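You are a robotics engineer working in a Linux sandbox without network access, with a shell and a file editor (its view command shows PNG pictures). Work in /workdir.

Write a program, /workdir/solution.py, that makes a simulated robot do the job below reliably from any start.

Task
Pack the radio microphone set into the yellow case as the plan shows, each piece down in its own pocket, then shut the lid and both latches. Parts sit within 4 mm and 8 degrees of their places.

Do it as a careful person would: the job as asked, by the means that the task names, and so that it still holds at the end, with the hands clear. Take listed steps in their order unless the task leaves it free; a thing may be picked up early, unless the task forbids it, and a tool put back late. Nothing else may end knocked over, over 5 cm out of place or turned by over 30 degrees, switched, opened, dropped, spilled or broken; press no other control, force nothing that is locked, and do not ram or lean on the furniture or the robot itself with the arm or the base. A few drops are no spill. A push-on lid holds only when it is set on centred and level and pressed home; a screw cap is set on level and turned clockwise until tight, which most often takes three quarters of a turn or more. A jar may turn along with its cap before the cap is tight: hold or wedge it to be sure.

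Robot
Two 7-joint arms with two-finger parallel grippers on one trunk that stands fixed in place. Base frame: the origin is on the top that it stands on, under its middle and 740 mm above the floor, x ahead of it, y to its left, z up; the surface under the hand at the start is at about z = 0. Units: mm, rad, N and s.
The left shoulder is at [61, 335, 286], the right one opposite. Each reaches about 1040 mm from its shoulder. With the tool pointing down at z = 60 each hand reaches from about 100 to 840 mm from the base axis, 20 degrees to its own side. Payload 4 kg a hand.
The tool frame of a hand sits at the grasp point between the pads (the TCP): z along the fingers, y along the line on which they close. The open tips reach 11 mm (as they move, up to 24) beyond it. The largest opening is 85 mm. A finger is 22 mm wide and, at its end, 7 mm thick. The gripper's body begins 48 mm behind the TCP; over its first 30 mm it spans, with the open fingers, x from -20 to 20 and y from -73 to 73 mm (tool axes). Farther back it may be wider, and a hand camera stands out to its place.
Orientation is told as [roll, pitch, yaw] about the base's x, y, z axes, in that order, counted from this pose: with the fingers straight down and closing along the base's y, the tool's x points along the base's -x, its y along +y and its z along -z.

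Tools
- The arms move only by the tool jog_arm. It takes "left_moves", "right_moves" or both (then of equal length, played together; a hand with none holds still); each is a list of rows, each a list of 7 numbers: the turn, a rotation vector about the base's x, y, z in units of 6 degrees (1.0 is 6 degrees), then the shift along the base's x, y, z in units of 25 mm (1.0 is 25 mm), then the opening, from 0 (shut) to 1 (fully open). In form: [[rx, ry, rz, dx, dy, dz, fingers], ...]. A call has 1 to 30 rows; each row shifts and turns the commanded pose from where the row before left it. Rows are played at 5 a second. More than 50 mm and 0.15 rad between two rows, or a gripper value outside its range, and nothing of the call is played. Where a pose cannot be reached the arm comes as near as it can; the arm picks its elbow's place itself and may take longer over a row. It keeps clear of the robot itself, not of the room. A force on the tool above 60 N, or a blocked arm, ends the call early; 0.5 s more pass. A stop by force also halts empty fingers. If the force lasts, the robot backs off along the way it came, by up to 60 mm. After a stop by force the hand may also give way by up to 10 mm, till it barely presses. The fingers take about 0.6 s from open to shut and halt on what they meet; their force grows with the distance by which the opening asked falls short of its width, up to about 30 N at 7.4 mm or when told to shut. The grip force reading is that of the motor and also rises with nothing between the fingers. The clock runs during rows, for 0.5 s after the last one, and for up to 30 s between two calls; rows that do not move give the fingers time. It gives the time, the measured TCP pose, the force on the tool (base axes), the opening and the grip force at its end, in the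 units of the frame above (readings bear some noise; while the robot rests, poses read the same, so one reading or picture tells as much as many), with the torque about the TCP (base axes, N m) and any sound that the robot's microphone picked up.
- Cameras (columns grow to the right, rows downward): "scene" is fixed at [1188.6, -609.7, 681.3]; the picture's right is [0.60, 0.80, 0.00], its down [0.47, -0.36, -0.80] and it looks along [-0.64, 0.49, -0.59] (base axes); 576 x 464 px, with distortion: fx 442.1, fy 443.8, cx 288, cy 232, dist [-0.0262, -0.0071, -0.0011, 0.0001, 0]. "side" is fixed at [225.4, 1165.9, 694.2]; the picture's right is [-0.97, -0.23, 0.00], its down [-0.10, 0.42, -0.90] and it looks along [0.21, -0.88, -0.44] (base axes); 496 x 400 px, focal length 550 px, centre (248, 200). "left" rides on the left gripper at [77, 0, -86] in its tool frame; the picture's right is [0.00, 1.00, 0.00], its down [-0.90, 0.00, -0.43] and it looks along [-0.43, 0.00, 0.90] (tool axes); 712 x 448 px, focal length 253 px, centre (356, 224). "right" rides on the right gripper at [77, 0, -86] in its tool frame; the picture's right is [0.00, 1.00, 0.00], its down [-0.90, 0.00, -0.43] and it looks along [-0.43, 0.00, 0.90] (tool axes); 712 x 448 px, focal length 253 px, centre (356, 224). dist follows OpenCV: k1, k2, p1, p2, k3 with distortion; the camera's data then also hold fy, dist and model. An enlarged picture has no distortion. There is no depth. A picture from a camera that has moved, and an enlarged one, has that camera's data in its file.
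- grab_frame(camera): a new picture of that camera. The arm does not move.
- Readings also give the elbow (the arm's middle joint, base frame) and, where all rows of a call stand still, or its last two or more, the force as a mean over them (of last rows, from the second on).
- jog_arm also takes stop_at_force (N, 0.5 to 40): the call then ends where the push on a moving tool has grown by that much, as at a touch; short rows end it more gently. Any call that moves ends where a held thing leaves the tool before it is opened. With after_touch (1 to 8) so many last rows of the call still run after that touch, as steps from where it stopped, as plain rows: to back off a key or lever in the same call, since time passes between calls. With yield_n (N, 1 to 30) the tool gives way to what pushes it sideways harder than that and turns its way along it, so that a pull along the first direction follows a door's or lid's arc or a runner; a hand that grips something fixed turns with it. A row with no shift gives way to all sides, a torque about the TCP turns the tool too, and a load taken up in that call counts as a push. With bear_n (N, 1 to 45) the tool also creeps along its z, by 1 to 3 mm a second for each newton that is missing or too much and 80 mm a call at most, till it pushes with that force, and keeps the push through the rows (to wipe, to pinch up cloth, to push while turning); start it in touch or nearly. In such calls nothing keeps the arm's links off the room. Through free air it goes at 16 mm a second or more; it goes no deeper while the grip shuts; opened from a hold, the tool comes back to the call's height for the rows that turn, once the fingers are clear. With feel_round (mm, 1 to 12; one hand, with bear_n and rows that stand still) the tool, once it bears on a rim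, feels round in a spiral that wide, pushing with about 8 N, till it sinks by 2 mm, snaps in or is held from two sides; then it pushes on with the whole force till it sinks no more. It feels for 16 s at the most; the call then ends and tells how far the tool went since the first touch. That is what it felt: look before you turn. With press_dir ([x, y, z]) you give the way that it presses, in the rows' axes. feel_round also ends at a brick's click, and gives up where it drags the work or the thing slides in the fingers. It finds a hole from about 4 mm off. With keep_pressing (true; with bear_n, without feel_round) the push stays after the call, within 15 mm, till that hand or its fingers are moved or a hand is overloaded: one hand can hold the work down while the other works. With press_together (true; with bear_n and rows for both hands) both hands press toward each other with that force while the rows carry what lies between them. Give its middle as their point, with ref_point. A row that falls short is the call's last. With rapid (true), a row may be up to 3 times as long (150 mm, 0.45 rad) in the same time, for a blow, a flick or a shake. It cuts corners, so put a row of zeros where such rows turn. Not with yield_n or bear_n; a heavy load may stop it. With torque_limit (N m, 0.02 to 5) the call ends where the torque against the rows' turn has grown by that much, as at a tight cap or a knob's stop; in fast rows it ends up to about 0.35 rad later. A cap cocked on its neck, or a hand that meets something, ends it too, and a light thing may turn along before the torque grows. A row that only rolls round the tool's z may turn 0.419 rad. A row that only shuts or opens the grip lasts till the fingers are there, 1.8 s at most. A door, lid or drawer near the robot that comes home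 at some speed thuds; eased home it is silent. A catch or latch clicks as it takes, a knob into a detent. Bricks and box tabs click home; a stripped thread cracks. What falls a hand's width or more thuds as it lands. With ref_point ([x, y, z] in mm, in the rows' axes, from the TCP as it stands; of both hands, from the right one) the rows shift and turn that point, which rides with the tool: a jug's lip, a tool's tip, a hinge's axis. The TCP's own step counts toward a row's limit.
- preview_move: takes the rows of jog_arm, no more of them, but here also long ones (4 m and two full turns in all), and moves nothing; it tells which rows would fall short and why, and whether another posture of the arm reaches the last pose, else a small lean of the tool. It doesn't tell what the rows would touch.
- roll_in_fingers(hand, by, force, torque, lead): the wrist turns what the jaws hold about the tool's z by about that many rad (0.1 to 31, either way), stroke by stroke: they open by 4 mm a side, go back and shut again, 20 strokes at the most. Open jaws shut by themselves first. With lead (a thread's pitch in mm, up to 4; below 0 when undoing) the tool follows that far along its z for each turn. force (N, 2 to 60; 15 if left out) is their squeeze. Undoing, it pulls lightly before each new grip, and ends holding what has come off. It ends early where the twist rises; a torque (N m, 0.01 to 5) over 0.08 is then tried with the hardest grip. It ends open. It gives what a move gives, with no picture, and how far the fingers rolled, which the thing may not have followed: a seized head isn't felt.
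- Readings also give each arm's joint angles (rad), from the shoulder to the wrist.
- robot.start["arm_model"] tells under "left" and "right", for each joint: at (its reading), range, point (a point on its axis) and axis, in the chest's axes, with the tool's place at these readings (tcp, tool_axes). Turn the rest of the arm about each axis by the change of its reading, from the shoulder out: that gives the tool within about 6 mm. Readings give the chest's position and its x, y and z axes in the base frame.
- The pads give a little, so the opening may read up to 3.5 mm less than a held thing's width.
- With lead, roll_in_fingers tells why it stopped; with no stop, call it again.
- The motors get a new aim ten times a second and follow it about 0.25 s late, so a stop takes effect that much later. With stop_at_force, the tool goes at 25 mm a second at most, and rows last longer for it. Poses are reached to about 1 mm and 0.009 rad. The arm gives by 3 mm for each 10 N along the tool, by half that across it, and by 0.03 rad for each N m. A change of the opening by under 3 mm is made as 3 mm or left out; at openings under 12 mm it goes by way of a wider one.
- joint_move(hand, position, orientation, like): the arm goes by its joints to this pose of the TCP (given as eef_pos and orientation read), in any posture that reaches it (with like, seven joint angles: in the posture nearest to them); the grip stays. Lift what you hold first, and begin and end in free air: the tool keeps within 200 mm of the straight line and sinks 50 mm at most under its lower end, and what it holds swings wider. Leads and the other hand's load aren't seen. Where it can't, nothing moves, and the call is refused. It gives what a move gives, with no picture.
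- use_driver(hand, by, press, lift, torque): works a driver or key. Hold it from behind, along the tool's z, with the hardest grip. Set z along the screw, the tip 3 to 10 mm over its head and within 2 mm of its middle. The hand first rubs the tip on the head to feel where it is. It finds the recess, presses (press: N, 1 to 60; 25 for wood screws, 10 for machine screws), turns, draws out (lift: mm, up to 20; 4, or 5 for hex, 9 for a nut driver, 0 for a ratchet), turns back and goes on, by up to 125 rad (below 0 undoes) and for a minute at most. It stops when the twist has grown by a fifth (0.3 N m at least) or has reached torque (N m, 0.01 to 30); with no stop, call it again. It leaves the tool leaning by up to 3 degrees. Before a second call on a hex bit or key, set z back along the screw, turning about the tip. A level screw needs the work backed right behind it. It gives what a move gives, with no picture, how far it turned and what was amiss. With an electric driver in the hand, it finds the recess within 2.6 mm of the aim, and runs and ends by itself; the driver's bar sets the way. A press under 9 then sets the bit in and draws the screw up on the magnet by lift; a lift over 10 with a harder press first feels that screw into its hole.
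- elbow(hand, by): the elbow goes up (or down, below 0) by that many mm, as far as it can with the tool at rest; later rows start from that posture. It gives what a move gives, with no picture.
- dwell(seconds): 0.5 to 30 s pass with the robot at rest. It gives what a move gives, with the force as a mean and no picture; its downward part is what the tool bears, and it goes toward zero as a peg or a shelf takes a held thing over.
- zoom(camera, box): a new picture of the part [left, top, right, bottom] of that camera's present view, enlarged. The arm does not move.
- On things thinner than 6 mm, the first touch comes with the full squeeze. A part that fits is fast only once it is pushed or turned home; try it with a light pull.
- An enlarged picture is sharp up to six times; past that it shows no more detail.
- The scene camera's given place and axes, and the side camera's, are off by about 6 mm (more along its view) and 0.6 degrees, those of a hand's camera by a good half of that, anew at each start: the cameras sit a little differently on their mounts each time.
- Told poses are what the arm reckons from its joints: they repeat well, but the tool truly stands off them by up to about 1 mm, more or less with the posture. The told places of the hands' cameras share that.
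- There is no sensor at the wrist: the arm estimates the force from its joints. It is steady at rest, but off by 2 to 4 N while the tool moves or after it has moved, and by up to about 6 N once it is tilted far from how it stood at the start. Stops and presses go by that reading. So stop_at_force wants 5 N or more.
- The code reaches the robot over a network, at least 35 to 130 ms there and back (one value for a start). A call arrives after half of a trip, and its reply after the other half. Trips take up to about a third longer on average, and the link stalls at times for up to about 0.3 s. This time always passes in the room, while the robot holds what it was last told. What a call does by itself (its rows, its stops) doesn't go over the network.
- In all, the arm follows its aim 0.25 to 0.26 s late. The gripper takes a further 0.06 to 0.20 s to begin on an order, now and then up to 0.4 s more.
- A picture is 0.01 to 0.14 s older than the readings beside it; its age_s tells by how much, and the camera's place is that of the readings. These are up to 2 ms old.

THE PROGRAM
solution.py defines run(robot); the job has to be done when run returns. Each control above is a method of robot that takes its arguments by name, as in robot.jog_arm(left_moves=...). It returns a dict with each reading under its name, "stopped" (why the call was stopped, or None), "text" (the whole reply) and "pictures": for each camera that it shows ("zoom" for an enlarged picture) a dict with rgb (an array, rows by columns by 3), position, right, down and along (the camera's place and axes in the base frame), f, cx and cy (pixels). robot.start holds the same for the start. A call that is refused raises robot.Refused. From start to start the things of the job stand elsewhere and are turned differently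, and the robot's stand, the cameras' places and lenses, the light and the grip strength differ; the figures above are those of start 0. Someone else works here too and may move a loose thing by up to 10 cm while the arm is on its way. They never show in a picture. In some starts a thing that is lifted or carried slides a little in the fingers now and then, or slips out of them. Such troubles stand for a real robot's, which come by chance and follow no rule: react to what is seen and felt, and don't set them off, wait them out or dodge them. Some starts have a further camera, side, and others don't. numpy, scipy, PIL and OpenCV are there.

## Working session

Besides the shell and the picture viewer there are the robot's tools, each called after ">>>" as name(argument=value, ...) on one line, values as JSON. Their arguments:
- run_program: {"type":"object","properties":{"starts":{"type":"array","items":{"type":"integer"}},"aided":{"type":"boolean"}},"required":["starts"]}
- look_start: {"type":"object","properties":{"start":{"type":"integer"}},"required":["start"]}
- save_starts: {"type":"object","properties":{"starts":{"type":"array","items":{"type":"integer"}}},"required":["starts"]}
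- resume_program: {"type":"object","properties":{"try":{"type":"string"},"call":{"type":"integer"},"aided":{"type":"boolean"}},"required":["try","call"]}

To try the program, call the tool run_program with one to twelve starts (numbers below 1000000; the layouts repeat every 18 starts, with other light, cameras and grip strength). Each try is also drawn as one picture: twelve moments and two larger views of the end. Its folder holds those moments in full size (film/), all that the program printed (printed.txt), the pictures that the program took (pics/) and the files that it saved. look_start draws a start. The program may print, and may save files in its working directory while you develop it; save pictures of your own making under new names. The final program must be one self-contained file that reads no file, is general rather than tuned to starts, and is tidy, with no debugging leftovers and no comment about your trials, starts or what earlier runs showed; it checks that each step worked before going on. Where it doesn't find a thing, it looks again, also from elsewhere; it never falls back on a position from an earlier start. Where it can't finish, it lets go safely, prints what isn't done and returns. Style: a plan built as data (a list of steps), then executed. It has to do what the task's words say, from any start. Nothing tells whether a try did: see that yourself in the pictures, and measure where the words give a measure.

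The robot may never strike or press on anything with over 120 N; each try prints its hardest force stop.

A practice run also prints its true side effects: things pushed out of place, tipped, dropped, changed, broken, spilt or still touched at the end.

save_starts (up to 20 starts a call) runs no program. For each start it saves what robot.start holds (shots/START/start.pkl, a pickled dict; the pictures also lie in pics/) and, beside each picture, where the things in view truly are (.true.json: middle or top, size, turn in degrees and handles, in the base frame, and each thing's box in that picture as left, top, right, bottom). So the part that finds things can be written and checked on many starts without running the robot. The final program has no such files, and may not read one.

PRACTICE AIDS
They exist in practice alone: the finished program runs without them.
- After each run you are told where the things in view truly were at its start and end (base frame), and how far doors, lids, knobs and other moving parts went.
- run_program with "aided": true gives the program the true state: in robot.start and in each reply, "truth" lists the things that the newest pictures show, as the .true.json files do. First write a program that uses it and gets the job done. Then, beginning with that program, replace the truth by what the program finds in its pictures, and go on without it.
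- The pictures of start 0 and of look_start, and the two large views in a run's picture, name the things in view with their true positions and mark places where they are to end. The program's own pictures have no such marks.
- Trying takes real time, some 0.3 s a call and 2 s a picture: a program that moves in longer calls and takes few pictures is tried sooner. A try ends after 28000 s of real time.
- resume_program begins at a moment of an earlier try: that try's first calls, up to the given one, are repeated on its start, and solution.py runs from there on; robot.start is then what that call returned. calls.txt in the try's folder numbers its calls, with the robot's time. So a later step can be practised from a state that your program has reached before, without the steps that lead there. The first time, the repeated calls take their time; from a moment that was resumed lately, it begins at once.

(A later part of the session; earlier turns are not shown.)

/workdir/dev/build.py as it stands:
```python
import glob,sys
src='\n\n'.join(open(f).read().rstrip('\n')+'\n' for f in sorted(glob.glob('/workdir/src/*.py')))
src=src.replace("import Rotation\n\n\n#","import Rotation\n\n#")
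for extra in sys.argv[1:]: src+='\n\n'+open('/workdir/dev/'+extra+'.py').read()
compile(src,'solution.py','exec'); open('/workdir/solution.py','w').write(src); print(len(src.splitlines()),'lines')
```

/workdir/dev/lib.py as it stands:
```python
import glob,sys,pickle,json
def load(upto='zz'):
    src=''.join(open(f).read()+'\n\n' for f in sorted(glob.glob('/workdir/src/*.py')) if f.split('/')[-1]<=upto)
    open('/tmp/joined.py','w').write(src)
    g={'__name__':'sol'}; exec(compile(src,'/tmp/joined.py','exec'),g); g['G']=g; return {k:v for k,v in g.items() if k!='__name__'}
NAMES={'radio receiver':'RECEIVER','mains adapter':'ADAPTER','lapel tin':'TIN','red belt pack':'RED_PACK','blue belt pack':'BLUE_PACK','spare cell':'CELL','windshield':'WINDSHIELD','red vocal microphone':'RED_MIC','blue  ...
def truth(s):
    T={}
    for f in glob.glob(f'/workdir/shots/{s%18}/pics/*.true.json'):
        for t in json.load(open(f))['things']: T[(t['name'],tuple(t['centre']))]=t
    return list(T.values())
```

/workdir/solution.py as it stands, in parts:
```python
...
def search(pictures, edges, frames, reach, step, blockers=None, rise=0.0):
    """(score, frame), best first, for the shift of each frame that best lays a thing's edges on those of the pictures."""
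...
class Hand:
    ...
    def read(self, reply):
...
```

View /workdir/out/m.png

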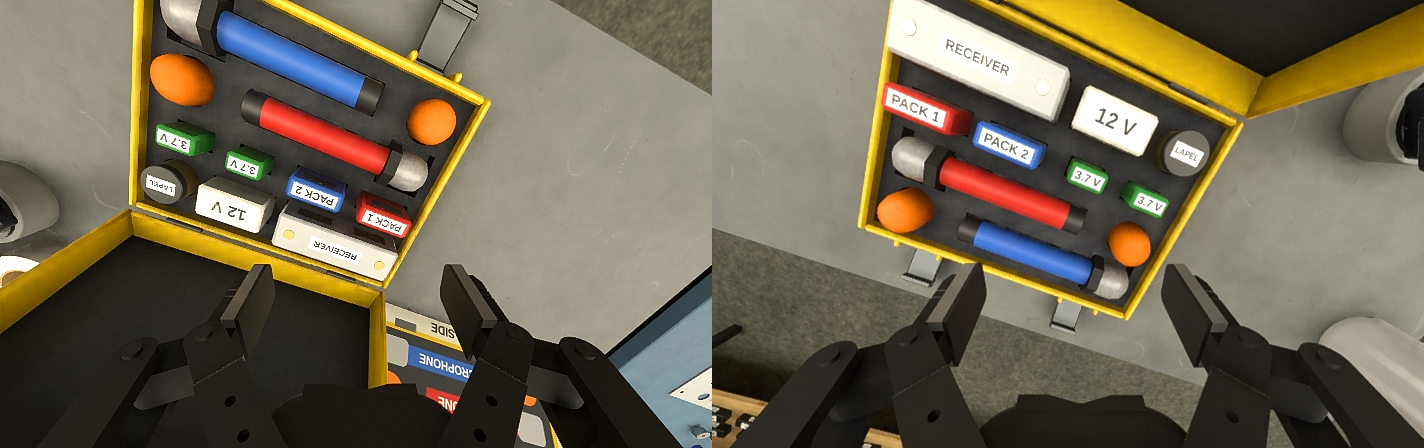

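```bash
cd /workdir; python dev/build.py; cp solution.py out/solution_v5.py; rm -rf out/src_v5; cp -r src out/src_v5; python - <<'E'
import ast,re,collections
s=open('solution.py').read(); t=ast.parse(s); words=collections.Counter(re.findall(r'[A-Za-z_]\w*',s))
names=set()
for n in ast.walk(t):
    if isinstance(n,(ast.FunctionDef,ast.ClassDef)): names.add(n.name)
    if isinstance(n,ast.Name) and isinstance(n.ctx,ast.Store): names.add(n.id)
    if isinstance(n,ast.Attribute) and isinstance(n.ctx,ast.Store): names.add(n.attr)
    if isinstance(n,ast.alias): names.add(n.asname or n.name)
print('unused',[n for n in names if words[n]<2]); print('longest',max(map(len,s.splitlines())))
print([l for l in s.splitlines() if re.search(r'open\(|pickle|truth|debug|TODO|\btrial|start \d',l)])
E
head -12 solution.py; cd dev; python fake.py "[4,11]" 2>&1 | tail -3; cd ..; python dev/build.py; cmp solution.py out/solution_v5.py
```

```text
2515 lines
unused ['__matmul__', '__call__']
longest 153
[]
"""Packs the radio microphone set into the yellow case, then shuts the lid and both latches."""

import itertools
from collections import Counter, namedtuple

import cv2
import numpy as np
from PIL import Image, ImageDraw, ImageFont
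from scipy.spatial.transform import Rotation

# ---------------------------------------------------------------- geometry

4 True hone:r-25 hone:l-2 ield:l-12 ield:r0 pter:l24  tin:r0 iver:r0 cell:r0 cell:r0 pack:r0 pack:r0 LID0 hold r[-70.  40.] hold r[70. 40.] 624s cpu 21
11 True hone:r-14 hone:r-2 ield:r-12 ield:r12 pter:r0  tin:r0 iver:r0 cell:r0 cell:r0 pack:l-12 pack:r0 LID0 hold r[-70.  40.] hold r[70. 40.] 612s cpu 16
2515 lines
```

>>> run_program(starts=[168,169,170,171,172,173,174,175,176,177,178,179])

```text
start 168: the program ran to its end; ended at 1538 s after 864 calls; force stops 0; side effects: none; picture: runs/039_start168/film.png
truly, at the start (base frame, mm): yellow case middle [403.0, -83.0, 31.0], turned 134.0 degrees; radio receiver middle [543.0, -378.0, 32.0], turned -63.0 degrees; mains adapter middle [161.0, 3.0, 28.0], turned 37.0 degrees; lapel tin middle [169.0, 146.0, 26.0], turned -73.0 degrees; red belt pack middle [97.0, -38.0, 33.0], turned 120.0 degrees; blue belt pack middle [656.0, -349.0, 33.0], turned -147.0 degrees; spare cell middle [719.0, -383.0, 29.0], turned -169.0 degrees; spare cell middle [256.0, 186.0, 29.0], turned -60.0 degrees; windshield middle [679.0, -438.0, 30.0], turned -70.0 degrees; windshield middle [267.0, 84.0, 30.0], turned 32.0 degrees; red vocal microphone middle [713.0, -180.0, 19.0], turned -60.0 degrees; blue vocal microphone middle [291.0, 249.0, 19.0], turned 139.0 degrees; yellow case lid middle [271.0, -209.0, 183.0], turned to 100.0 degrees (shut 0.0, open 100.0); yellow case right latch middle [456.0, 107.0, 23.0], turned to 70.0 degrees (shut 0.0, open 70.0); packing plan middle [492.0, -564.0, 133.0], turned 132.0 degrees; yellow case left latch middle [594.0, -38.0, 23.0],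 turned to 70.0 degrees (shut 0.0, open 70.0)
truly, at the end (base frame, mm): yellow case middle [403.0, -83.0, 31.0], turned 134.0 degrees; radio receiver middle [400.0, -188.0, 58.0], turned 134.0 degrees; mains adapter middle [317.0, -101.0, 54.0], turned 134.0 degrees; lapel tin middle [264.0, -49.0, 52.0], turned 134.0 degrees; red belt pack middle [464.0, -178.0, 59.0], turned 134.0 degrees; blue belt pack middle [411.0, -122.0, 59.0], turned 134.0 degrees; spare cell middle [357.0, -68.0, 55.0], turned 134.0 degrees; spare cell middle [311.0, -20.0, 55.0], turned 133.0 degrees; windshield middle [546.0, -111.0, 56.0], turned 58.0 degrees; windshield middle [343.0, 24.0, 56.0], turned -107.0 degrees; red vocal microphone middle [453.0, -92.0, 54.0], turned -46.0 degrees; blue vocal microphone middle [435.0, 5.0, 54.0], turned 134.0 degrees; packing plan middle [492.0, -564.0, 133.0], turned 132.0 degrees
truly, parts that move: yellow case lid turns from 0 (shut) to 100 (open) degrees: 100 at the start, -0 to 100 on the way, -0 at the end; yellow case right latch turns from 0 (shut) to 70 (open) degrees: 70 at the start, 0 to 70 on the way, 0 at the end; yellow case left latch turns from 0 (shut) to 70 (open) degrees: 70 at the start, 0 to 70 on the way, 0 at the end
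fill the inner cell pocket if that is easy: the right hand was stopped (stopped in row 6 (right hand): the held thing left the tool; the commanded pose is now the measured one)
free the right hand: the spare cell has slipped out of the fingers
park a hand: the left hand has no clear way
park a hand: the left hand has no clear way
The set is packed, and the lid and both latches are shut.

start 169: the program ran to its end; ended at 1687 s after 971 calls; force stops 0; side effects: none; picture: runs/039_start169/film.png
truly, at the start (base frame, mm): yellow case middle [408.0, -121.0, 31.0], turned 131.0 degrees; radio receiver middle [801.0, -468.0, 32.0], turned 146.0 degrees; mains adapter middle [132.0, 10.0, 28.0], turned -120.0 degrees; lapel tin middle [250.0, 53.0, 26.0], turned -118.0 degrees; red belt pack middle [92.0, -229.0, 33.0], turned -6.0 degrees; blue belt pack middle [542.0, -372.0, 33.0], turned -168.0 degrees; spare cell middle [598.0, -403.0, 29.0], turned -139.0 degrees; windshield middle [613.0, -292.0, 30.0], turned -114.0 degrees; windshield middle [177.0, 128.0, 30.0], turned -109.0 degrees; red vocal microphone middle [726.0, -231.0, 19.0], turned -42.0 degrees; blue vocal microphone middle [262.0, 175.0, 19.0], turned 136.0 degrees; yellow case lid middle [271.0, -241.0, 183.0], turned to 100.0 degrees (shut 0.0, open 100.0); packing plan middle [418.0, -570.0, 133.0], turned 132.0 degrees; yellow case right latch middle [470.0, 66.0, 23.0], turned to 70.0 degrees (shut 0.0, open 70.0); yellow case left latch middle [601.0, -85.0, 23.0], turned to 70.0 degrees (shut 0.0, open 70.0)
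truly, at the end (base frame, mm): yellow case middle [408.0, -121.0, 31.0], turned 131.0 degrees; radio receiver middle [402.0, -228.0, 58.0], turned 131.0 degrees; mains adapter middle [321.0, -138.0, 54.0], turned 131.0 degrees; lapel tin middle [271.0, -80.0, 52.0], turned 136.0 degrees; red belt pack middle [466.0, -220.0, 59.0], turned 131.0 degrees; blue belt pack middle [414.0, -161.0, 59.0], turned 131.0 degrees; spare cell middle [320.0, -53.0, 55.0], turned 131.0 degrees; windshield middle [550.0, -155.0, 56.0], turned 20.0 degrees; windshield middle [354.0, -12.0, 56.0], turned 20.0 degrees; red vocal microphone middle [458.0, -132.0, 54.0], turned -49.0 degrees; blue vocal microphone middle [445.0, -35.0, 54.0], turned 131.0 degrees; packing plan middle [418.0, -570.0, 133.0], turned 132.0 degrees
truly, parts that move: yellow case lid turns from 0 (shut) to 100 (open) degrees: 100 at the start, -0 to 100 on the way, -0 at the end; yellow case right latch turns from 0 (shut) to 70 (open) degrees: 70 at the start, 0 to 70 on the way, 0 at the end; yellow case left latch turns from 0 (shut) to 70 (open) degrees: 70 at the start, -0 to 70 on the way, 0 at the end
fill the receiver pocket if that is easy: the receiver does not sit in the receiver pocket
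fill the inner cell pocket: the fingers touched something at the spare cell
park a hand: the right hand has no clear way
park a hand: the right hand has no clear way
park a hand: the right hand has no clear way
The set is packed, and the lid and both latches are shut.

start 170: the program ran to its end; ended at 1199 s after 736 calls; force stops 0; side effects: none; picture: runs/039_start170/film.png
truly, at the start (base frame, mm): yellow case middle [388.0, -81.0, 31.0], turned 140.0 degrees; radio receiver middle [543.0, -430.0, 32.0], turned -69.0 degrees; mains adapter middle [140.0, 116.0, 28.0], turned -152.0 degrees; lapel tin middle [300.0, 141.0, 26.0], turned 131.0 degrees; red belt pack middle [148.0, 239.0, 33.0], turned -149.0 degrees; blue belt pack middle [320.0, -365.0, 33.0], turned 60.0 degrees; spare cell middle [722.0, -265.0, 29.0], turned 35.0 degrees; spare cell middle [165.0, 9.0, 29.0], turned -114.0 degrees; windshield middle [636.0, -364.0, 30.0], turned -48.0 degrees; windshield middle [8.0, 192.0, 30.0], turned 158.0 degrees; red vocal microphone middle [748.0, -182.0, 19.0], turned -40.0 degrees; blue vocal microphone middle [279.0, 271.0, 19.0], turned 127.0 degrees; yellow case lid middle [271.0, -221.0, 183.0], turned to 100.0 degrees (shut 0.0, open 100.0); yellow case right latch middle [420.0, 113.0, 23.0], turned to 70.0 degrees (shut 0.0, open 70.0); yellow case left latch middle [574.0, -16.0, 23.0], turned to 70.0 degrees (shut 0.0, open 70.0)
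truly, at the end (base frame, mm): yellow case middle [388.0, -81.0, 31.0], turned 140.0 degrees; radio receiver middle [397.0, -188.0, 58.0], turned 140.0 degrees; mains adapter middle [304.0, -109.0, 54.0], turned 140.0 degrees; lapel tin middle [247.0, -62.0, 52.0], turned 134.0 degrees; red belt pack middle [461.0, -170.0, 59.0], turned 140.0 degrees; blue belt pack middle [401.0, -120.0, 59.0], turned 140.0 degrees; spare cell middle [342.0, -71.0, 55.0], turned 140.0 degrees; spare cell middle [291.0, -29.0, 55.0], turned 140.0 degrees; windshield middle [533.0, -92.0, 56.0], turned -179.0 degrees; windshield middle [317.0, 17.0, 56.0], turned -152.0 degrees; red vocal microphone middle [439.0, -84.0, 54.0], turned -40.0 degrees; blue vocal microphone middle [411.0, 9.0, 54.0], turned 140.0 degrees; packing plan middle [449.0, -604.0, 133.0], turned 131.0 degrees
truly, parts that move: yellow case lid turns from 0 (shut) to 100 (open) degrees: 100 at the start, -0 to 100 on the way, -0 at the end; yellow case right latch turns from 0 (shut) to 70 (open) degrees: 70 at the start, 0 to 70 on the way, 0 at the end; yellow case left latch turns from 0 (shut) to 70 (open) degrees: 70 at the start, -0 to 70 on the way, 0 at the end
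fill the inner belt pack pocket: the right hand was stopped (stopped in row 5 (right hand): the held thing left the tool; the commanded pose is now the measured one)
free the right hand: the blue belt pack has slipped out of the fingers
park a hand: the right hand has no clear way
park a hand: the right hand has no clear way
The set is packed, and the lid and both latches are shut.

start 171: the program ran to its end; ended at 1305 s after 765 calls; force stops 0; side effects: none; picture: runs/039_start171/film.png
truly, at the start (base frame, mm): yellow case middle [425.0, -91.0, 31.0], turned 138.0 degrees; radio receiver middle [472.0, -393.0, 32.0], turned 136.0 degrees; mains adapter middle [152.0, -43.0, 28.0], turned 53.0 degrees; lapel tin middle [241.0, 160.0, 26.0], turned -44.0 degrees; red belt pack middle [179.0, 299.0, 33.0], turned -177.0 degrees; blue belt pack middle [583.0, -382.0, 33.0], turned -74.0 degrees; spare cell middle [665.0, -320.0, 29.0], turned 59.0 degrees; spare cell middle [147.0, 58.0, 29.0], turned -55.0 degrees; windshield middle [647.0, -251.0, 30.0], turned 45.0 degrees; windshield middle [248.0, 37.0, 30.0], turned 79.0 degrees; red vocal microphone middle [784.0, -235.0, 19.0], turned -46.0 degrees; blue vocal microphone middle [317.0, 229.0, 19.0], turned 139.0 degrees; yellow case lid middle [302.0, -226.0, 183.0], turned to 100.0 degrees (shut 0.0, open 100.0); yellow case right latch middle [465.0, 101.0, 23.0], turned to 70.0 degrees (shut 0.0, open 70.0); yellow case left latch middle [613.0, -33.0, 23.0], turned to 70.0 degrees (shut 0.0, open 70.0); packing plan middle [430.0, -621.0, 133.0], turned 135.0 degrees
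truly, at the end (base frame, mm): yellow case middle [425.0, -91.0, 31.0], turned 138.0 degrees; radio receiver middle [430.0, -198.0, 58.0], turned 138.0 degrees; mains adapter middle [341.0, -117.0, 54.0], turned 138.0 degrees; lapel tin middle [285.0, -66.0, 52.0], turned 136.0 degrees; red belt pack middle [493.0, -182.0, 59.0], turned 138.0 degrees; blue belt pack middle [436.0, -130.0, 59.0], turned 138.0 degrees; spare cell middle [379.0, -78.0, 55.0], turned 138.0 degrees; spare cell middle [330.0, -34.0, 55.0], turned 138.0 degrees; windshield middle [570.0, -109.0, 56.0], turned -179.0 degrees; windshield middle [358.0, 10.0, 56.0], turned -49.0 degrees; red vocal microphone middle [479.0, -97.0, 54.0], turned -42.0 degrees; blue vocal microphone middle [452.0, -1.0, 54.0], turned 138.0 degrees; packing plan middle [430.0, -621.0, 133.0], turned 135.0 degrees
truly, parts that move: yellow case lid turns from 0 (shut) to 100 (open) degrees: 100 at the start, -0 to 100 on the way, -0 at the end; yellow case right latch turns from 0 (shut) to 70 (open) degrees: 70 at the start, 0 to 70 on the way, 0 at the end; yellow case left latch turns from 0 (shut) to 70 (open) degrees: 70 at the start, -0 to 70 on the way, 0 at the end
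fill the receiver pocket if that is easy: the receiver does not sit in the receiver pocket
The set is packed, and the lid and both latches are shut.

start 172: the program ran to its end; ended at 1291 s after 737 calls; force stops 0; side effects: none; picture: runs/039_start172/film.png
truly, at the start (base frame, mm): yellow case middle [396.0, -99.0, 31.0], turned 135.0 degrees; radio receiver middle [511.0, -391.0, 32.0], turned -48.0 degrees; mains adapter middle [180.0, 186.0, 28.0], turned -45.0 degrees; lapel tin middle [81.0, -73.0, 26.0], turned 100.0 degrees; red belt pack middle [130.0, 128.0, 33.0], turned 109.0 degrees; blue belt pack middle [570.0, -19.0, 33.0], turned 30.0 degrees; spare cell middle [600.0, -186.0, 29.0], turned 110.0 degrees; spare cell middle [402.0, 129.0, 29.0], turned 53.0 degrees; windshield middle [674.0, -284.0, 30.0], turned -21.0 degrees; windshield middle [194.0, 39.0, 30.0], turned -100.0 degrees; red vocal microphone middle [736.0, -189.0, 19.0], turned -35.0 degrees; blue vocal microphone middle [293.0, 218.0, 19.0], turned 141.0 degrees; yellow case lid middle [267.0, -228.0, 183.0], turned to 100.0 degrees (shut 0.0, open 100.0); yellow case right latch middle [445.0, 91.0, 23.0], turned to 70.0 degrees (shut 0.0, open 70.0); yellow case left latch middle [586.0, -50.0, 23.0], turned to 70.0 degrees (shut 0.0, open 70.0); packing plan middle [436.0, -549.0, 133.0], turned 133.0 degrees
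truly, at the end (base frame, mm): yellow case middle [395.0, -100.0, 31.0], turned 135.0 degrees; radio receiver middle [395.0, -206.0, 58.0], turned 135.0 degrees; mains adapter middle [309.0, -121.0, 54.0], turned 134.0 degrees; red belt pack middle [459.0, -195.0, 59.0], turned 135.0 degrees; blue belt pack middle [405.0, -140.0, 59.0], turned 134.0 degrees; spare cell middle [351.0, -85.0, 55.0], turned 135.0 degrees; spare cell middle [303.0, -38.0, 55.0], turned 135.0 degrees; windshield middle [539.0, -124.0, 56.0], turned -150.0 degrees; windshield middle [334.0, 5.0, 56.0], turned 121.0 degrees; red vocal microphone middle [444.0, -107.0, 54.0], turned -45.0 degrees; blue vocal microphone middle [426.0, -13.0, 54.0], turned 135.0 degrees; packing plan middle [436.0, -549.0, 133.0], turned 133.0 degrees
truly, parts that move: yellow case lid turns from 0 (shut) to 100 (open) degrees: 100 at the start, -0 to 100 on the way, -0 at the end; yellow case right latch turns from 0 (shut) to 70 (open) degrees: 70 at the start, -0 to 70 on the way, 0 at the end; yellow case left latch turns from 0 (shut) to 70 (open) degrees: 70 at the start, -0 to 70 on the way, 0 at the end
fill the rear microphone pocket if that is easy: the right hand was stopped (stopped in row 6 (right hand): the held thing left the tool; the commanded pose is now the measured one)
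free the right hand: the red microphone has slipped out of the fingers
park a hand: the right hand has no clear way
park a hand: the right hand has no clear way
The set is packed, and the lid and both latches are shut.

start 173: the program ran to its end; ended at 1024 s after 633 calls; force stops 0; side effects: none; picture: runs/039_start173/film.png
truly, at the start (base frame, mm): yellow case middle [431.0, -134.0, 31.0], turned 135.0 degrees; radio receiver middle [599.0, -331.0, 32.0], turned -99.0 degrees; mains adapter middle [168.0, 62.0, 28.0], turned 127.0 degrees; lapel tin middle [125.0, 151.0, 26.0], turned -115.0 degrees; red belt pack middle [109.0, -187.0, 33.0], turned 122.0 degrees; blue belt pack middle [618.0, -483.0, 33.0], turned 70.0 degrees; spare cell middle [679.0, -436.0, 29.0], turned 34.0 degrees; spare cell middle [207.0, 287.0, 29.0], turned 147.0 degrees; windshield middle [775.0, -424.0, 30.0], turned -27.0 degrees; windshield middle [520.0, 15.0, 30.0], turned 119.0 degrees; red vocal microphone middle [783.0, -233.0, 19.0], turned -47.0 degrees; blue vocal microphone middle [296.0, 173.0, 19.0], turned 140.0 degrees; yellow case lid middle [302.0, -263.0, 183.0], turned to 100.0 degrees (shut 0.0, open 100.0); packing plan middle [445.0, -575.0, 133.0], turned 137.0 degrees; yellow case right latch middle [480.0, 56.0, 23.0], turned to 70.0 degrees (shut 0.0, open 70.0); yellow case left latch middle [622.0, -85.0, 23.0], turned to 70.0 degrees (shut 0.0, open 70.0)
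truly, at the end (base frame, mm): yellow case middle [431.0, -134.0, 31.0], turned 135.0 degrees; radio receiver middle [431.0, -241.0, 58.0], turned 135.0 degrees; mains adapter middle [345.0, -155.0, 54.0], turned 135.0 degrees; lapel tin middle [293.0, -102.0, 52.0], turned 135.0 degrees; red belt pack middle [495.0, -230.0, 59.0], turned 135.0 degrees; blue belt pack middle [438.0, -174.0, 59.0], turned 135.0 degrees; spare cell middle [386.0, -120.0, 55.0], turned 135.0 degrees; spare cell middle [340.0, -73.0, 55.0], turned 135.0 degrees; windshield middle [573.0, -159.0, 56.0], turned -160.0 degrees; windshield middle [369.0, -29.0, 56.0], turned -15.0 degrees; red vocal microphone middle [481.0, -143.0, 54.0], turned -45.0 degrees; blue vocal microphone middle [462.0, -47.0, 54.0], turned 135.0 degrees; packing plan middle [445.0, -575.0, 133.0], turned 137.0 degrees
truly, parts that move: yellow case lid turns from 0 (shut) to 100 (open) degrees: 100 at the start, -0 to 100 on the way, -0 at the end; yellow case right latch turns from 0 (shut) to 70 (open) degrees: 70 at the start, 0 to 70 on the way, 0 at the end; yellow case left latch turns from 0 (shut) to 70 (open) degrees: 70 at the start, 0 to 70 on the way, 0 at the end
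The set is packed, and the lid and both latches are shut.

start 174: the program ran to its end; ended at 1020 s after 650 calls; force stops 0; side effects: none; picture: runs/039_start174/film.png
truly, at the start (base frame, mm): yellow case middle [444.0, -121.0, 31.0], turned 134.0 degrees; radio receiver middle [582.0, -346.0, 32.0], turned 36.0 degrees; mains adapter middle [159.0, -90.0, 28.0], turned 75.0 degrees; lapel tin middle [209.0, 186.0, 26.0], turned 121.0 degrees; red belt pack middle [200.0, 10.0, 33.0], turned -88.0 degrees; blue belt pack middle [661.0, -402.0, 33.0], turned -59.0 degrees; spare cell middle [779.0, -394.0, 29.0], turned -69.0 degrees; spare cell middle [448.0, 118.0, 29.0], turned 107.0 degrees; windshield middle [642.0, -217.0, 30.0], turned 26.0 degrees; windshield middle [246.0, 77.0, 30.0], turned 12.0 degrees; red vocal microphone middle [794.0, -238.0, 19.0], turned -52.0 degrees; blue vocal microphone middle [324.0, 232.0, 19.0], turned 129.0 degrees; yellow case lid middle [313.0, -248.0, 183.0], turned to 100.0 degrees (shut 0.0, open 100.0); yellow case right latch middle [495.0, 69.0, 23.0], turned to 70.0 degrees (shut 0.0, open 70.0); yellow case left latch middle [634.0, -74.0, 23.0], turned to 70.0 degrees (shut 0.0, open 70.0); packing plan middle [513.0, -610.0, 133.0], turned 125.0 degrees
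truly, at the end (base frame, mm): yellow case middle [444.0, -121.0, 31.0], turned 134.0 degrees; radio receiver middle [442.0, -226.0, 58.0], turned 135.0 degrees; mains adapter middle [357.0, -141.0, 54.0], turned 134.0 degrees; lapel tin middle [305.0, -88.0, 52.0], turned 135.0 degrees; red belt pack middle [506.0, -216.0, 59.0], turned 134.0 degrees; blue belt pack middle [452.0, -159.0, 59.0], turned 135.0 degrees; spare cell middle [399.0, -106.0, 55.0], turned 135.0 degrees; spare cell middle [352.0, -59.0, 55.0], turned 134.0 degrees; windshield middle [586.0, -146.0, 56.0], turned -108.0 degrees; windshield middle [382.0, -15.0, 56.0], turned 149.0 degrees; red vocal microphone middle [493.0, -128.0, 54.0], turned -45.0 degrees; blue vocal microphone middle [475.0, -33.0, 54.0], turned 134.0 degrees; packing plan middle [513.0, -610.0, 133.0], turned 125.0 degrees
truly, parts that move: yellow case lid turns from 0 (shut) to 100 (open) degrees: 100 at the start, -0 to 100 on the way, -0 at the end; yellow case right latch turns from 0 (shut) to 70 (open) degrees: 70 at the start, 0 to 70 on the way, 0 at the end; yellow case left latch turns from 0 (shut) to 70 (open) degrees: 70 at the start, 0 to 70 on the way, 0 at the end
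The set is packed, and the lid and both latches are shut.

start 175: the program ran to its end; ended at 1232 s after 732 calls; force stops 0; side effects: none; picture: runs/039_start175/film.png
truly, at the start (base frame, mm): yellow case middle [415.0, -100.0, 31.0], turned 135.0 degrees; radio receiver middle [637.0, -330.0, 32.0], turned -131.0 degrees; mains adapter middle [143.0, 279.0, 28.0], turned -116.0 degrees; lapel tin middle [141.0, 48.0, 26.0], turned -72.0 degrees; red belt pack middle [233.0, 50.0, 33.0], turned -44.0 degrees; blue belt pack middle [753.0, -410.0, 33.0], turned -170.0 degrees; spare cell middle [496.0, -314.0, 29.0], turned 161.0 degrees; spare cell middle [189.0, -41.0, 29.0], turned -131.0 degrees; windshield middle [559.0, 3.0, 30.0], turned -12.0 degrees; windshield middle [82.0, 129.0, 30.0], turned -133.0 degrees; red vocal microphone middle [741.0, -209.0, 19.0], turned -61.0 degrees; blue vocal microphone middle [281.0, 182.0, 19.0], turned 124.0 degrees; yellow case lid middle [285.0, -228.0, 183.0], turned to 100.0 degrees (shut 0.0, open 100.0); packing plan middle [418.0, -498.0, 133.0], turned 127.0 degrees; yellow case right latch middle [465.0, 90.0, 23.0], turned to 70.0 degrees (shut 0.0, open 70.0); yellow case left latch middle [606.0, -52.0, 23.0], turned to 70.0 degrees (shut 0.0, open 70.0)
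truly, at the end (base frame, mm): yellow case middle [415.0, -100.0, 31.0], turned 135.0 degrees; radio receiver middle [414.0, -206.0, 58.0], turned 135.0 degrees; mains adapter middle [329.0, -121.0, 54.0], turned 135.0 degrees; lapel tin middle [276.0, -69.0, 52.0], turned 136.0 degrees; red belt pack middle [478.0, -195.0, 59.0], turned 135.0 degrees; blue belt pack middle [423.0, -140.0, 59.0], turned 135.0 degrees; spare cell middle [370.0, -86.0, 55.0], turned 135.0 degrees; spare cell middle [323.0, -38.0, 55.0], turned 135.0 degrees; windshield middle [353.0, 6.0, 56.0], turned -149.0 degrees; windshield middle [557.0, -124.0, 56.0], turned 2.0 degrees; red vocal microphone middle [465.0, -107.0, 54.0], turned -45.0 degrees; blue vocal microphone middle [446.0, -11.0, 54.0], turned 135.0 degrees; packing plan middle [418.0, -498.0, 133.0], turned 127.0 degrees
truly, parts that move: yellow case lid turns from 0 (shut) to 100 (open) degrees: 100 at the start, -0 to 100 on the way, -0 at the end; yellow case right latch turns from 0 (shut) to 70 (open) degrees: 70 at the start, 0 to 70 on the way, 0 at the end; yellow case left latch turns from 0 (shut) to 70 (open) degrees: 70 at the start, -0 to 70 on the way, 0 at the end
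fill the adapter pocket: the right hand was stopped (stopped in row 5 (right hand): the held thing left the tool; the commanded pose is now the measured one)
free the right hand: the mains adapter has slipped out of the fingers
raise a hand: the right hand has no clear way
The set is packed, and the lid and both latches are shut.

start 176: the program ran to its end; ended at 1118 s after 703 calls; force stops 0; side effects: none; picture: runs/039_start176/film.png
truly, at the start (base frame, mm): yellow case middle [444.0, -124.0, 31.0], turned 139.0 degrees; radio receiver middle [830.0, -438.0, 32.0], turned 60.0 degrees; mains adapter middle [221.0, 27.0, 28.0], turned 20.0 degrees; lapel tin middle [113.0, 93.0, 26.0], turned 152.0 degrees; red belt pack middle [319.0, 94.0, 33.0], turned -100.0 degrees; blue belt pack middle [613.0, -306.0, 33.0], turned 37.0 degrees; spare cell middle [555.0, -453.0, 29.0], turned 74.0 degrees; windshield middle [785.0, -367.0, 30.0], turned 106.0 degrees; windshield middle [211.0, 133.0, 30.0], turned 179.0 degrees; red vocal microphone middle [785.0, -241.0, 19.0], turned -46.0 degrees; blue vocal microphone middle [340.0, 225.0, 19.0], turned 132.0 degrees; yellow case lid middle [326.0, -263.0, 183.0], turned to 100.0 degrees (shut 0.0, open 100.0); yellow case right latch middle [478.0, 70.0, 23.0], turned to 70.0 degrees (shut 0.0, open 70.0); yellow case left latch middle [630.0, -60.0, 23.0], turned to 70.0 degrees (shut 0.0, open 70.0); packing plan middle [458.0, -648.0, 133.0], turned 134.0 degrees
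truly, at the end (base frame, mm): yellow case middle [445.0, -124.0, 31.0], turned 139.0 degrees; radio receiver middle [453.0, -230.0, 58.0], turned 140.0 degrees; mains adapter middle [360.0, -151.0, 54.0], turned 140.0 degrees; lapel tin middle [303.0, -103.0, 52.0], turned 139.0 degrees; red belt pack middle [514.0, -213.0, 59.0], turned 139.0 degrees; blue belt pack middle [456.0, -162.0, 59.0], turned 140.0 degrees; spare cell middle [348.0, -71.0, 55.0], turned 139.0 degrees; spare cell middle [399.0, -114.0, 55.0], turned 140.0 degrees; windshield middle [589.0, -135.0, 56.0], turned -30.0 degrees; windshield middle [374.0, -25.0, 56.0], turned 52.0 degrees; red vocal microphone middle [496.0, -127.0, 54.0], turned -41.0 degrees; blue vocal microphone middle [467.0, -34.0, 54.0], turned 139.0 degrees; packing plan middle [458.0, -648.0, 133.0], turned 134.0 degrees
truly, parts that move: yellow case lid turns from 0 (shut) to 100 (open) degrees: 100 at the start, -0 to 100 on the way, -0 at the end; yellow case right latch turns from 0 (shut) to 70 (open) degrees: 70 at the start, -0 to 70 on the way, 0 at the end; yellow case left latch turns from 0 (shut) to 70 (open) degrees: 70 at the start, -0 to 70 on the way, 0 at the end
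The set is packed, and the lid and both latches are shut.

start 177: the program ran to its end; ended at 1010 s after 627 calls; force stops 0; side effects: none; picture: runs/039_start177/film.png
truly, at the start (base frame, mm): yellow case middle [400.0, -98.0, 31.0], turned 135.0 degrees; radio receiver middle [506.0, -346.0, 32.0], turned -81.0 degrees; mains adapter middle [176.0, 40.0, 28.0], turned -4.0 degrees; lapel tin middle [41.0, 195.0, 26.0], turned -4.0 degrees; red belt pack middle [250.0, 80.0, 33.0], turned -177.0 degrees; blue belt pack middle [616.0, -468.0, 33.0], turned -61.0 degrees; spare cell middle [720.0, -172.0, 29.0], turned -130.0 degrees; spare cell middle [111.0, 89.0, 29.0], turned 3.0 degrees; windshield middle [632.0, -93.0, 30.0], turned 63.0 degrees; windshield middle [419.0, 145.0, 30.0], turned -55.0 degrees; red vocal microphone middle [669.0, -318.0, 19.0], turned -45.0 degrees; blue vocal microphone middle [248.0, 215.0, 19.0], turned 138.0 degrees; yellow case lid middle [271.0, -226.0, 183.0], turned to 100.0 degrees (shut 0.0, open 100.0); yellow case right latch middle [450.0, 92.0, 23.0], turned to 70.0 degrees (shut 0.0, open 70.0); yellow case left latch middle [591.0, -49.0, 23.0], turned to 70.0 degrees (shut 0.0, open 70.0)
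truly, at the end (base frame, mm): yellow case middle [400.0, -98.0, 31.0], turned 135.0 degrees; radio receiver middle [399.0, -205.0, 58.0], turned 135.0 degrees; mains adapter middle [314.0, -119.0, 54.0], turned 135.0 degrees; lapel tin middle [262.0, -66.0, 52.0], turned 134.0 degrees; red belt pack middle [463.0, -193.0, 59.0], turned 135.0 degrees; blue belt pack middle [409.0, -137.0, 59.0], turned 135.0 degrees; spare cell middle [356.0, -84.0, 55.0], turned 135.0 degrees; spare cell middle [308.0, -36.0, 55.0], turned 135.0 degrees; windshield middle [543.0, -122.0, 56.0], turned -70.0 degrees; windshield middle [339.0, 8.0, 56.0], turned 75.0 degrees; red vocal microphone middle [450.0, -106.0, 54.0], turned -45.0 degrees; blue vocal microphone middle [430.0, -9.0, 54.0], turned 135.0 degrees; packing plan middle [438.0, -599.0, 133.0], turned 138.0 degrees
truly, parts that move: yellow case lid turns from 0 (shut) to 100 (open) degrees: 100 at the start, -0 to 100 on the way, -0 at the end; yellow case right latch turns from 0 (shut) to 70 (open) degrees: 70 at the start, -0 to 70 on the way, 0 at the end; yellow case left latch turns from 0 (shut) to 70 (open) degrees: 70 at the start, -0 to 70 on the way, 0 at the end
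The set is packed, and the lid and both latches are shut.

start 178: the program ran to its end; ended at 1472 s after 851 calls; force stops 0; side effects: none; picture: runs/039_start178/film.png
truly, at the start (base frame, mm): yellow case middle [427.0, -138.0, 31.0], turned 137.0 degrees; radio receiver middle [565.0, -380.0, 32.0], turned 156.0 degrees; mains adapter middle [143.0, 74.0, 28.0], turned -126.0 degrees; lapel tin middle [55.0, 217.0, 26.0], turned -110.0 degrees; red belt pack middle [215.0, 168.0, 33.0], turned 72.0 degrees; blue belt pack middle [684.0, -520.0, 33.0], turned -104.0 degrees; spare cell middle [698.0, -359.0, 29.0], turned -156.0 degrees; spare cell middle [428.0, 159.0, 29.0], turned 36.0 degrees; windshield middle [551.0, 20.0, 30.0], turned 148.0 degrees; windshield middle [147.0, -112.0, 30.0], turned -106.0 degrees; red vocal microphone middle [791.0, -272.0, 19.0], turned -42.0 degrees; blue vocal microphone middle [297.0, 249.0, 19.0], turned 140.0 degrees; yellow case lid middle [302.0, -271.0, 183.0], turned to 100.0 degrees (shut 0.0, open 100.0); yellow case right latch middle [470.0, 54.0, 23.0], turned to 70.0 degrees (shut 0.0, open 70.0); yellow case left latch middle [616.0, -83.0, 23.0], turned to 70.0 degrees (shut 0.0, open 70.0); packing plan middle [424.0, -553.0, 133.0], turned 124.0 degrees
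truly, at the end (base frame, mm): yellow case middle [427.0, -138.0, 31.0], turned 137.0 degrees; radio receiver middle [430.0, -245.0, 58.0], turned 137.0 degrees; mains adapter middle [342.0, -161.0, 54.0], turned 137.0 degrees; red belt pack middle [494.0, -230.0, 59.0], turned 137.0 degrees; blue belt pack middle [436.0, -177.0, 59.0], turned 137.0 degrees; spare cell middle [381.0, -125.0, 55.0], turned 137.0 degrees; spare cell middle [333.0, -80.0, 55.0], turned 137.0 degrees; windshield middle [363.0, -35.0, 56.0], turned 15.0 degrees; windshield middle [571.0, -157.0, 56.0], turned 145.0 degrees; red vocal microphone middle [476.0, -143.0, 54.0], turned -43.0 degrees; blue vocal microphone middle [455.0, -49.0, 54.0], turned 137.0 degrees; packing plan middle [424.0, -553.0, 133.0], turned 124.0 degrees
truly, parts that move: yellow case lid turns from 0 (shut) to 100 (open) degrees: 100 at the start, -0 to 100 on the way, -0 at the end; yellow case right latch turns from 0 (shut) to 70 (open) degrees: 70 at the start, -0 to 70 on the way, 0 at the end; yellow case left latch turns from 0 (shut) to 70 (open) degrees: 70 at the start, 0 to 70 on the way, 0 at the end
park a hand: the right hand has no clear way
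park a hand: the right hand has no clear way
fill the rear microphone pocket if that is easy: the left hand was stopped (stopped in row 6 (left hand): the arm was blocked; the commanded pose is now the measured one)
free the left hand: the left hand fell short
fill the left windshield pocket if that is easy: the fingers missed the windshield
park a hand: the right hand has no clear way
park a hand: the right hand has no clear way
fill the receiver pocket if that is easy: the receiver does not sit in the receiver pocket
The set is packed, and the lid and both latches are shut.

start 179: the program ran to its end; ended at 1133 s after 678 calls; force stops 0; side effects: none; picture: runs/039_start179/film.png
truly, at the start (base frame, mm): yellow case middle [431.0, -134.0, 31.0], turned 135.0 degrees; radio receiver middle [694.0, -344.0, 32.0], turned -115.0 degrees; mains adapter middle [273.0, 103.0, 28.0], turned 76.0 degrees; lapel tin middle [148.0, 156.0, 26.0], turned -30.0 degrees; red belt pack middle [431.0, 120.0, 33.0], turned 29.0 degrees; blue belt pack middle [725.0, -500.0, 33.0], turned -23.0 degrees; spare cell middle [619.0, -497.0, 29.0], turned -1.0 degrees; spare cell middle [211.0, 301.0, 29.0], turned -23.0 degrees; windshield middle [444.0, -395.0, 30.0], turned -19.0 degrees; windshield middle [189.0, 51.0, 30.0], turned 10.0 degrees; red vocal microphone middle [780.0, -223.0, 19.0], turned -41.0 degrees; blue vocal microphone middle [323.0, 211.0, 19.0], turned 135.0 degrees; yellow case right latch middle [480.0, 56.0, 23.0], turned to 70.0 degrees (shut 0.0, open 70.0); packing plan middle [493.0, -661.0, 133.0], turned 135.0 degrees; yellow case lid middle [302.0, -263.0, 183.0], turned to 100.0 degrees (shut 0.0, open 100.0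); yellow case left latch middle [622.0, -85.0, 23.0], turned to 70.0 degrees (shut 0.0, open 70.0)
truly, at the end (base frame, mm): yellow case middle [431.0, -134.0, 31.0], turned 135.0 degrees; radio receiver middle [431.0, -241.0, 58.0], turned 135.0 degrees; mains adapter middle [345.0, -155.0, 54.0], turned 135.0 degrees; lapel tin middle [292.0, -103.0, 52.0], turned 136.0 degrees; red belt pack middle [495.0, -228.0, 59.0], turned 135.0 degrees; blue belt pack middle [440.0, -174.0, 59.0], turned 135.0 degrees; spare cell middle [386.0, -120.0, 55.0], turned 135.0 degrees; spare cell middle [340.0, -73.0, 55.0], turned 134.0 degrees; windshield middle [573.0, -159.0, 56.0], turned -67.0 degrees; windshield middle [370.0, -29.0, 56.0], turned -119.0 degrees; red vocal microphone middle [482.0, -141.0, 54.0], turned -45.0 degrees; blue vocal microphone middle [462.0, -46.0, 54.0], turned 135.0 degrees; packing plan middle [493.0, -661.0, 133.0], turned 135.0 degrees
truly, parts that move: yellow case right latch turns from 0 (shut) to 70 (open) degrees: 70 at the start, -0 to 70 on the way, 0 at the end; yellow case lid turns from 0 (shut) to 100 (open) degrees: 100 at the start, -0 to 100 on the way, -0 at the end; yellow case left latch turns from 0 (shut) to 70 (open) degrees: 70 at the start, -0 to 70 on the way, 0 at the end
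fill the front microphone pocket if that is easy: the left hand was stopped (stopped in row 6 (left hand): the held thing left the tool; the commanded pose is now the measured one)
free the left hand: the blue microphone has slipped out of the fingers
The set is packed, and the lid and both latches are shut.
```

```bash
cd /workdir && cmp solution.py out/solution_v5.py && echo same && cat dev/endcheck.py && ls runs | tail -15 && ls runs/039_start169 && ls runs/039_start169/pics | tail -60
```

```text
same
import numpy as np,sys
# order: case, receiver, adapter, tin, red pack, blue pack, cell, cell, wind, wind, red mic, blue mic ; x y z yaw
P=[[(-75.2,76,58,0)],[(46.1,76,54,0)],[(120.3,76,52,0)],[(-112.2,22,59,0)],[(-34.1,22,59,0)],*[[(108.3,22,55,0),(42.1,22,55,0)]]*2,*[[(118.2,-30.2,56,None),(-118.2,-84.2,56,None)]]*2,[(-41.1,-30.2,54,180)],[(41.1,-84.2,54,0)]]
for line in sys.stdin:
    if not line.strip(): continue
    n,*r=line.split('|'); r=[np.array(x.split(),float) for x in r]; c=r[0]; a=np.radians(c[3]); R=np.array([[np.cos(a),np.sin(a)],[-np.sin(a),np.cos(a)]]); d=[];y=[]
    assert len(r)==12
    for v,o in zip(r[1:],P):
        q=np.r_[R@(v[:2]-c[:2]),v[2]]; p=min(o,key=lambda p:np.linalg.norm(q-p[:3])); d.append(np.linalg.norm(q-p[:3])); y.append(0 if p[3] is None else abs((v[3]-c[3]-p[3]+180)%360-180))
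    print(n,'worst mm %.1f'%max(d),'worst deg',max(y))
038_start165
038_start166
038_start167
039_start168
039_start169
039_start170
039_start171
039_start172
039_start173
039_start174
039_start175
039_start176
039_start177
039_start178
039_start179
calls.txt
film
film.png
pics
printed.txt
solution.py
538_right.json
538_right.png
547_right.json
547_right.png
574_left.json
574_left.png
604_right.json
604_right.png
605_zoom.json
605_zoom.png
668_left.json
668_left.png
681_left.json
681_left.png
709_right.json
709_right.png
710_zoom.json
710_zoom.png
714_right.json
714_right.png
728_right.json
728_right.png
734_right.json
734_right.png
743_right.json
743_right.png
770_left.json
770_left.png
784_left.json
784_left.png
810_right.json
810_right.png
811_zoom.json
811_zoom.png
816_right.json
816_right.png
829_right.json
829_right.png
835_right.json
835_right.png
844_right.json
844_right.png
856_right.json
856_right.png
876_right.json
876_right.png
880_right.json
880_right.png
884_zoom.json
884_zoom.png
902_zoom.json
902_zoom.png
947_zoom.json
947_zoom.png
951_right.json
951_right.png
955_zoom.json
955_zoom.png
973_zoom.json
973_zoom.png
```

```bash
cd /workdir && for s in 169 172 178; do echo "== $s"; cat runs/039_start$s/printed.txt | tail -20; echo; wc -l runs/039_start$s/calls.txt; ls runs/039_start$s/pics | grep png | sort -n | tail -24 | tr '\n' ' '; echo; done; grep -n "PLAN\|def run\|def check\|def survey\|def verify" solution.py
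```

```text
== 169
fill the receiver pocket if that is easy: the receiver does not sit in the receiver pocket
fill the inner cell pocket: the fingers touched something at the spare cell
park a hand: the right hand has no clear way
park a hand: the right hand has no clear way
park a hand: the right hand has no clear way
The set is packed, and the lid and both latches are shut.

971 runs/039_start169/calls.txt
734_right.png 743_right.png 770_left.png 784_left.png 810_right.png 811_zoom.png 816_right.png 829_right.png 835_right.png 844_right.png 856_right.png 876_right.png 880_right.png 884_zoom.png 902_zoom.png 947_zoom.png 951_right.png 955_zoom.png 973_zoom.png 1011_zoom.png 1015_right.png 1019_zoom.png 1023_right.png 1028_zoom.png 
== 172
fill the rear microphone pocket if that is easy: the right hand was stopped (stopped in row 6 (right hand): the held thing left the tool; the commanded pose is now the measured one)
free the right hand: the red microphone has slipped out of the fingers
park a hand: the right hand has no clear way
park a hand: the right hand has no clear way
The set is packed, and the lid and both latches are shut.

737 runs/039_start172/calls.txt
527_right.png 541_right.png 547_right.png 551_right.png 559_right.png 565_right.png 569_right.png 576_right.png 582_right.png 592_right.png 596_right.png 615_right.png 620_right.png 624_zoom.png 642_zoom.png 690_zoom.png 695_right.png 699_zoom.png 717_zoom.png 759_zoom.png 766_left.png 770_zoom.png 779_right.png 784_zoom.png 
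== 178
park a hand: the right hand has no clear way
park a hand: the right hand has no clear way
fill the rear microphone pocket if that is easy: the left hand was stopped (stopped in row 6 (left hand): the arm was blocked; the commanded pose is now the measured one)
free the left hand: the left hand fell short
fill the left windshield pocket if that is easy: the fingers missed the windshield
park a hand: the right hand has no clear way
park a hand: the right hand has no clear way
fill the receiver pocket if that is easy: the receiver does not sit in the receiver pocket
The set is packed, and the lid and both latches are shut.

851 runs/039_start178/calls.txt
646_right.png 655_right.png 660_right.png 672_right.png 678_right.png 687_right.png 696_right.png 709_right.png 715_right.png 724_right.png 728_right.png 751_left.png 755_left.png 759_zoom.png 777_zoom.png 819_zoom.png 824_right.png 830_zoom.png 848_zoom.png 887_zoom.png 891_right.png 895_zoom.png 899_right.png 903_zoom.png 
1917:    def survey(self):
2444:    def check_pockets(self):
2508:def run(robot):
```

```bash
cd /workdir && sed -n 2435,2530p solution.py; for s in 169 172 178; do echo "== $s"; grep -n -i "zoom\|grab" runs/039_start$s/calls.txt | tail -18 | cut -c1-170; done
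```

```text
            upright = [piece for piece in pieces if not piece.turns]
            if self.pack_directly(upright, pocket) or not patient:
                return
            if not (not worst.turns and self.restage(worst)
                    or self.pack_directly(upright, pocket, either_way=True)
                    or any(self.restage(worst, awkward, lid, either_way=True) for awkward in (False, True) for lid in LID_RESTS)):
                break
        raise Setback(f"no hand has room to move the {self.wanted[pocket].name}")

    def check_pockets(self):
        """Sees each piece in its pocket once more, and packs anew any that is out of place."""
        for pocket in self.empty_pockets():
            self.pack(pocket, True)
        if self.empty_pockets():
            raise Setback("a pocket is empty")
        unseen = self.packed()
        for _ in range(3):
            points = np.array([self.scene.case.frame(piece.seat((0, 0, piece.kind.size[2] / 2 + 3))) for piece in unseen])
            hand, _ = self.visit(points, np.ones(len(points)), (200, 300), 300)
            picture = hand.look(points.mean(0), 170)
            if self.follow_case(hand, picture):
                unseen = [piece for piece in unseen if not self.sits(hand, picture, piece)]
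            if not unseen:
                return
        for piece in unseen:
            self.lose(piece)
        raise Setback("out of place: " + ", ".join(piece.kind.name for piece in unseen))

    def undone(self):
        """What is not done of the job."""
        case = self.scene.case or Case(AHEAD)
        faults = [f"the {pocket.name} is not filled" for pocket in self.empty_pockets()]
        if case.lid > 0:
            faults.append("the lid is not shut")
        return faults + [f"the {name} latch is not shut" for name, x in LATCHES.items() if x not in case.clicked]

    def give_up(self):
        """Lets go safely of whatever the hands hold, and takes them clear."""
        attempt("free the hands", self.free_hands)
        attempt("take the hands clear", self.withdraw)


# ---------------------------------------------------------------- the plan

Step = namedtuple("Step", "name action arguments tries needed", defaults=((), 4, True))


def make_plan(job):
    return [
        Step("raise the hands", job.raise_hands),
        Step("find the case", job.find_case),
        Step("find the plan", job.find_plan),
        Step("calibrate the hand cameras", job.calibrate_cameras),
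        Step("read the plan", job.read_plan),
        Step("find the pieces", job.survey),
        *(Step(f"fill the {pocket.name} if that is easy", job.pack, (pocket, False), needed=False) for pocket in POCKETS),
        *(Step(f"fill the {pocket.name}", job.pack, (pocket, True), 6, needed=False) for pocket in POCKETS),
        Step("check the pockets", job.check_pockets, tries=6),
        Step("shut the lid", job.shut_lid, tries=6),
        *(Step(f"{verb} the {name} latch", job.shut_latch, (x,), 5) for verb in ("shut", "check") for name, x in LATCHES.items()),
        Step("take the hands clear", job.withdraw),
    ]


def carry_out(job, step):
    """Tries a step till it goes through, recovering after each setback; False if it never does."""
    for _ in range(step.tries):
        if attempt(step.name, step.action, *step.arguments):
            return True
        attempt("recover", job.recover)
    return False


def run(robot):
    job = Job(robot)
    for step in make_plan(job):
        if not carry_out(job, step) and step.needed:
            job.give_up()
            print(f"Not done: could not {step.name}", *job.undone(), sep="; ")
            return
    print("The set is packed, and the lid and both latches are shut.")
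== 169
759:759 1350.8 s grab_frame
771:771 1368.2 s grab_frame
777:777 1374.1 s grab_frame
786:786 1383.6 s grab_frame
798:798 1414.7 s grab_frame
817:817 1449.3 s grab_frame
821:821 1457.0 s grab_frame
825:825 1461.8 s zoom
843:843 1484.8 s zoom
887:887 1561.0 s zoom
891:891 1565.9 s grab_frame
895:895 1569.6 s zoom
913:913 1592.1 s zoom
950:950 1651.0 s zoom
954:954 1655.0 s grab_frame
958:958 1659.6 s zoom
962:962 1667.5 s grab_frame
967:967 1677.2 s zoom
== 172
523:523 917.9 s grab_frame
530:530 941.1 s grab_frame
536:536 947.5 s grab_frame
545:545 959.6 s grab_frame
549:549 965.3 s grab_frame
568:568 1001.1 s grab_frame
572:572 1009.5 s grab_frame
576:576 1015.5 s zoom
594:594 1040.7 s zoom
641:641 1120.2 s zoom
645:645 1127.8 s grab_frame
649:649 1134.6 s zoom
667:667 1159.7 s zoom
708:708 1223.9 s zoom
715:715 1238.6 s grab_frame
719:719 1246.4 s zoom
727:727 1263.0 s grab_frame
732:732 1275.6 s zoom
== 178
646:646 1153.5 s grab_frame
658:658 1173.0 s grab_frame
664:664 1179.0 s grab_frame
673:673 1188.5 s grab_frame
677:677 1194.2 s grab_frame
699:699 1236.2 s grab_frame
703:703 1241.2 s grab_frame
707:707 1245.5 s zoom
725:725 1268.3 s zoom
766:766 1333.7 s zoom
771:771 1344.0 s grab_frame
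776:776 1355.8 s zoom
794:794 1383.2 s zoom
832:832 1448.8 s zoom
836:836 1451.8 s grab_frame
840:840 1455.2 s zoom
844:844 1461.0 s grab_frame
848:848 1465.8 s zoom
```

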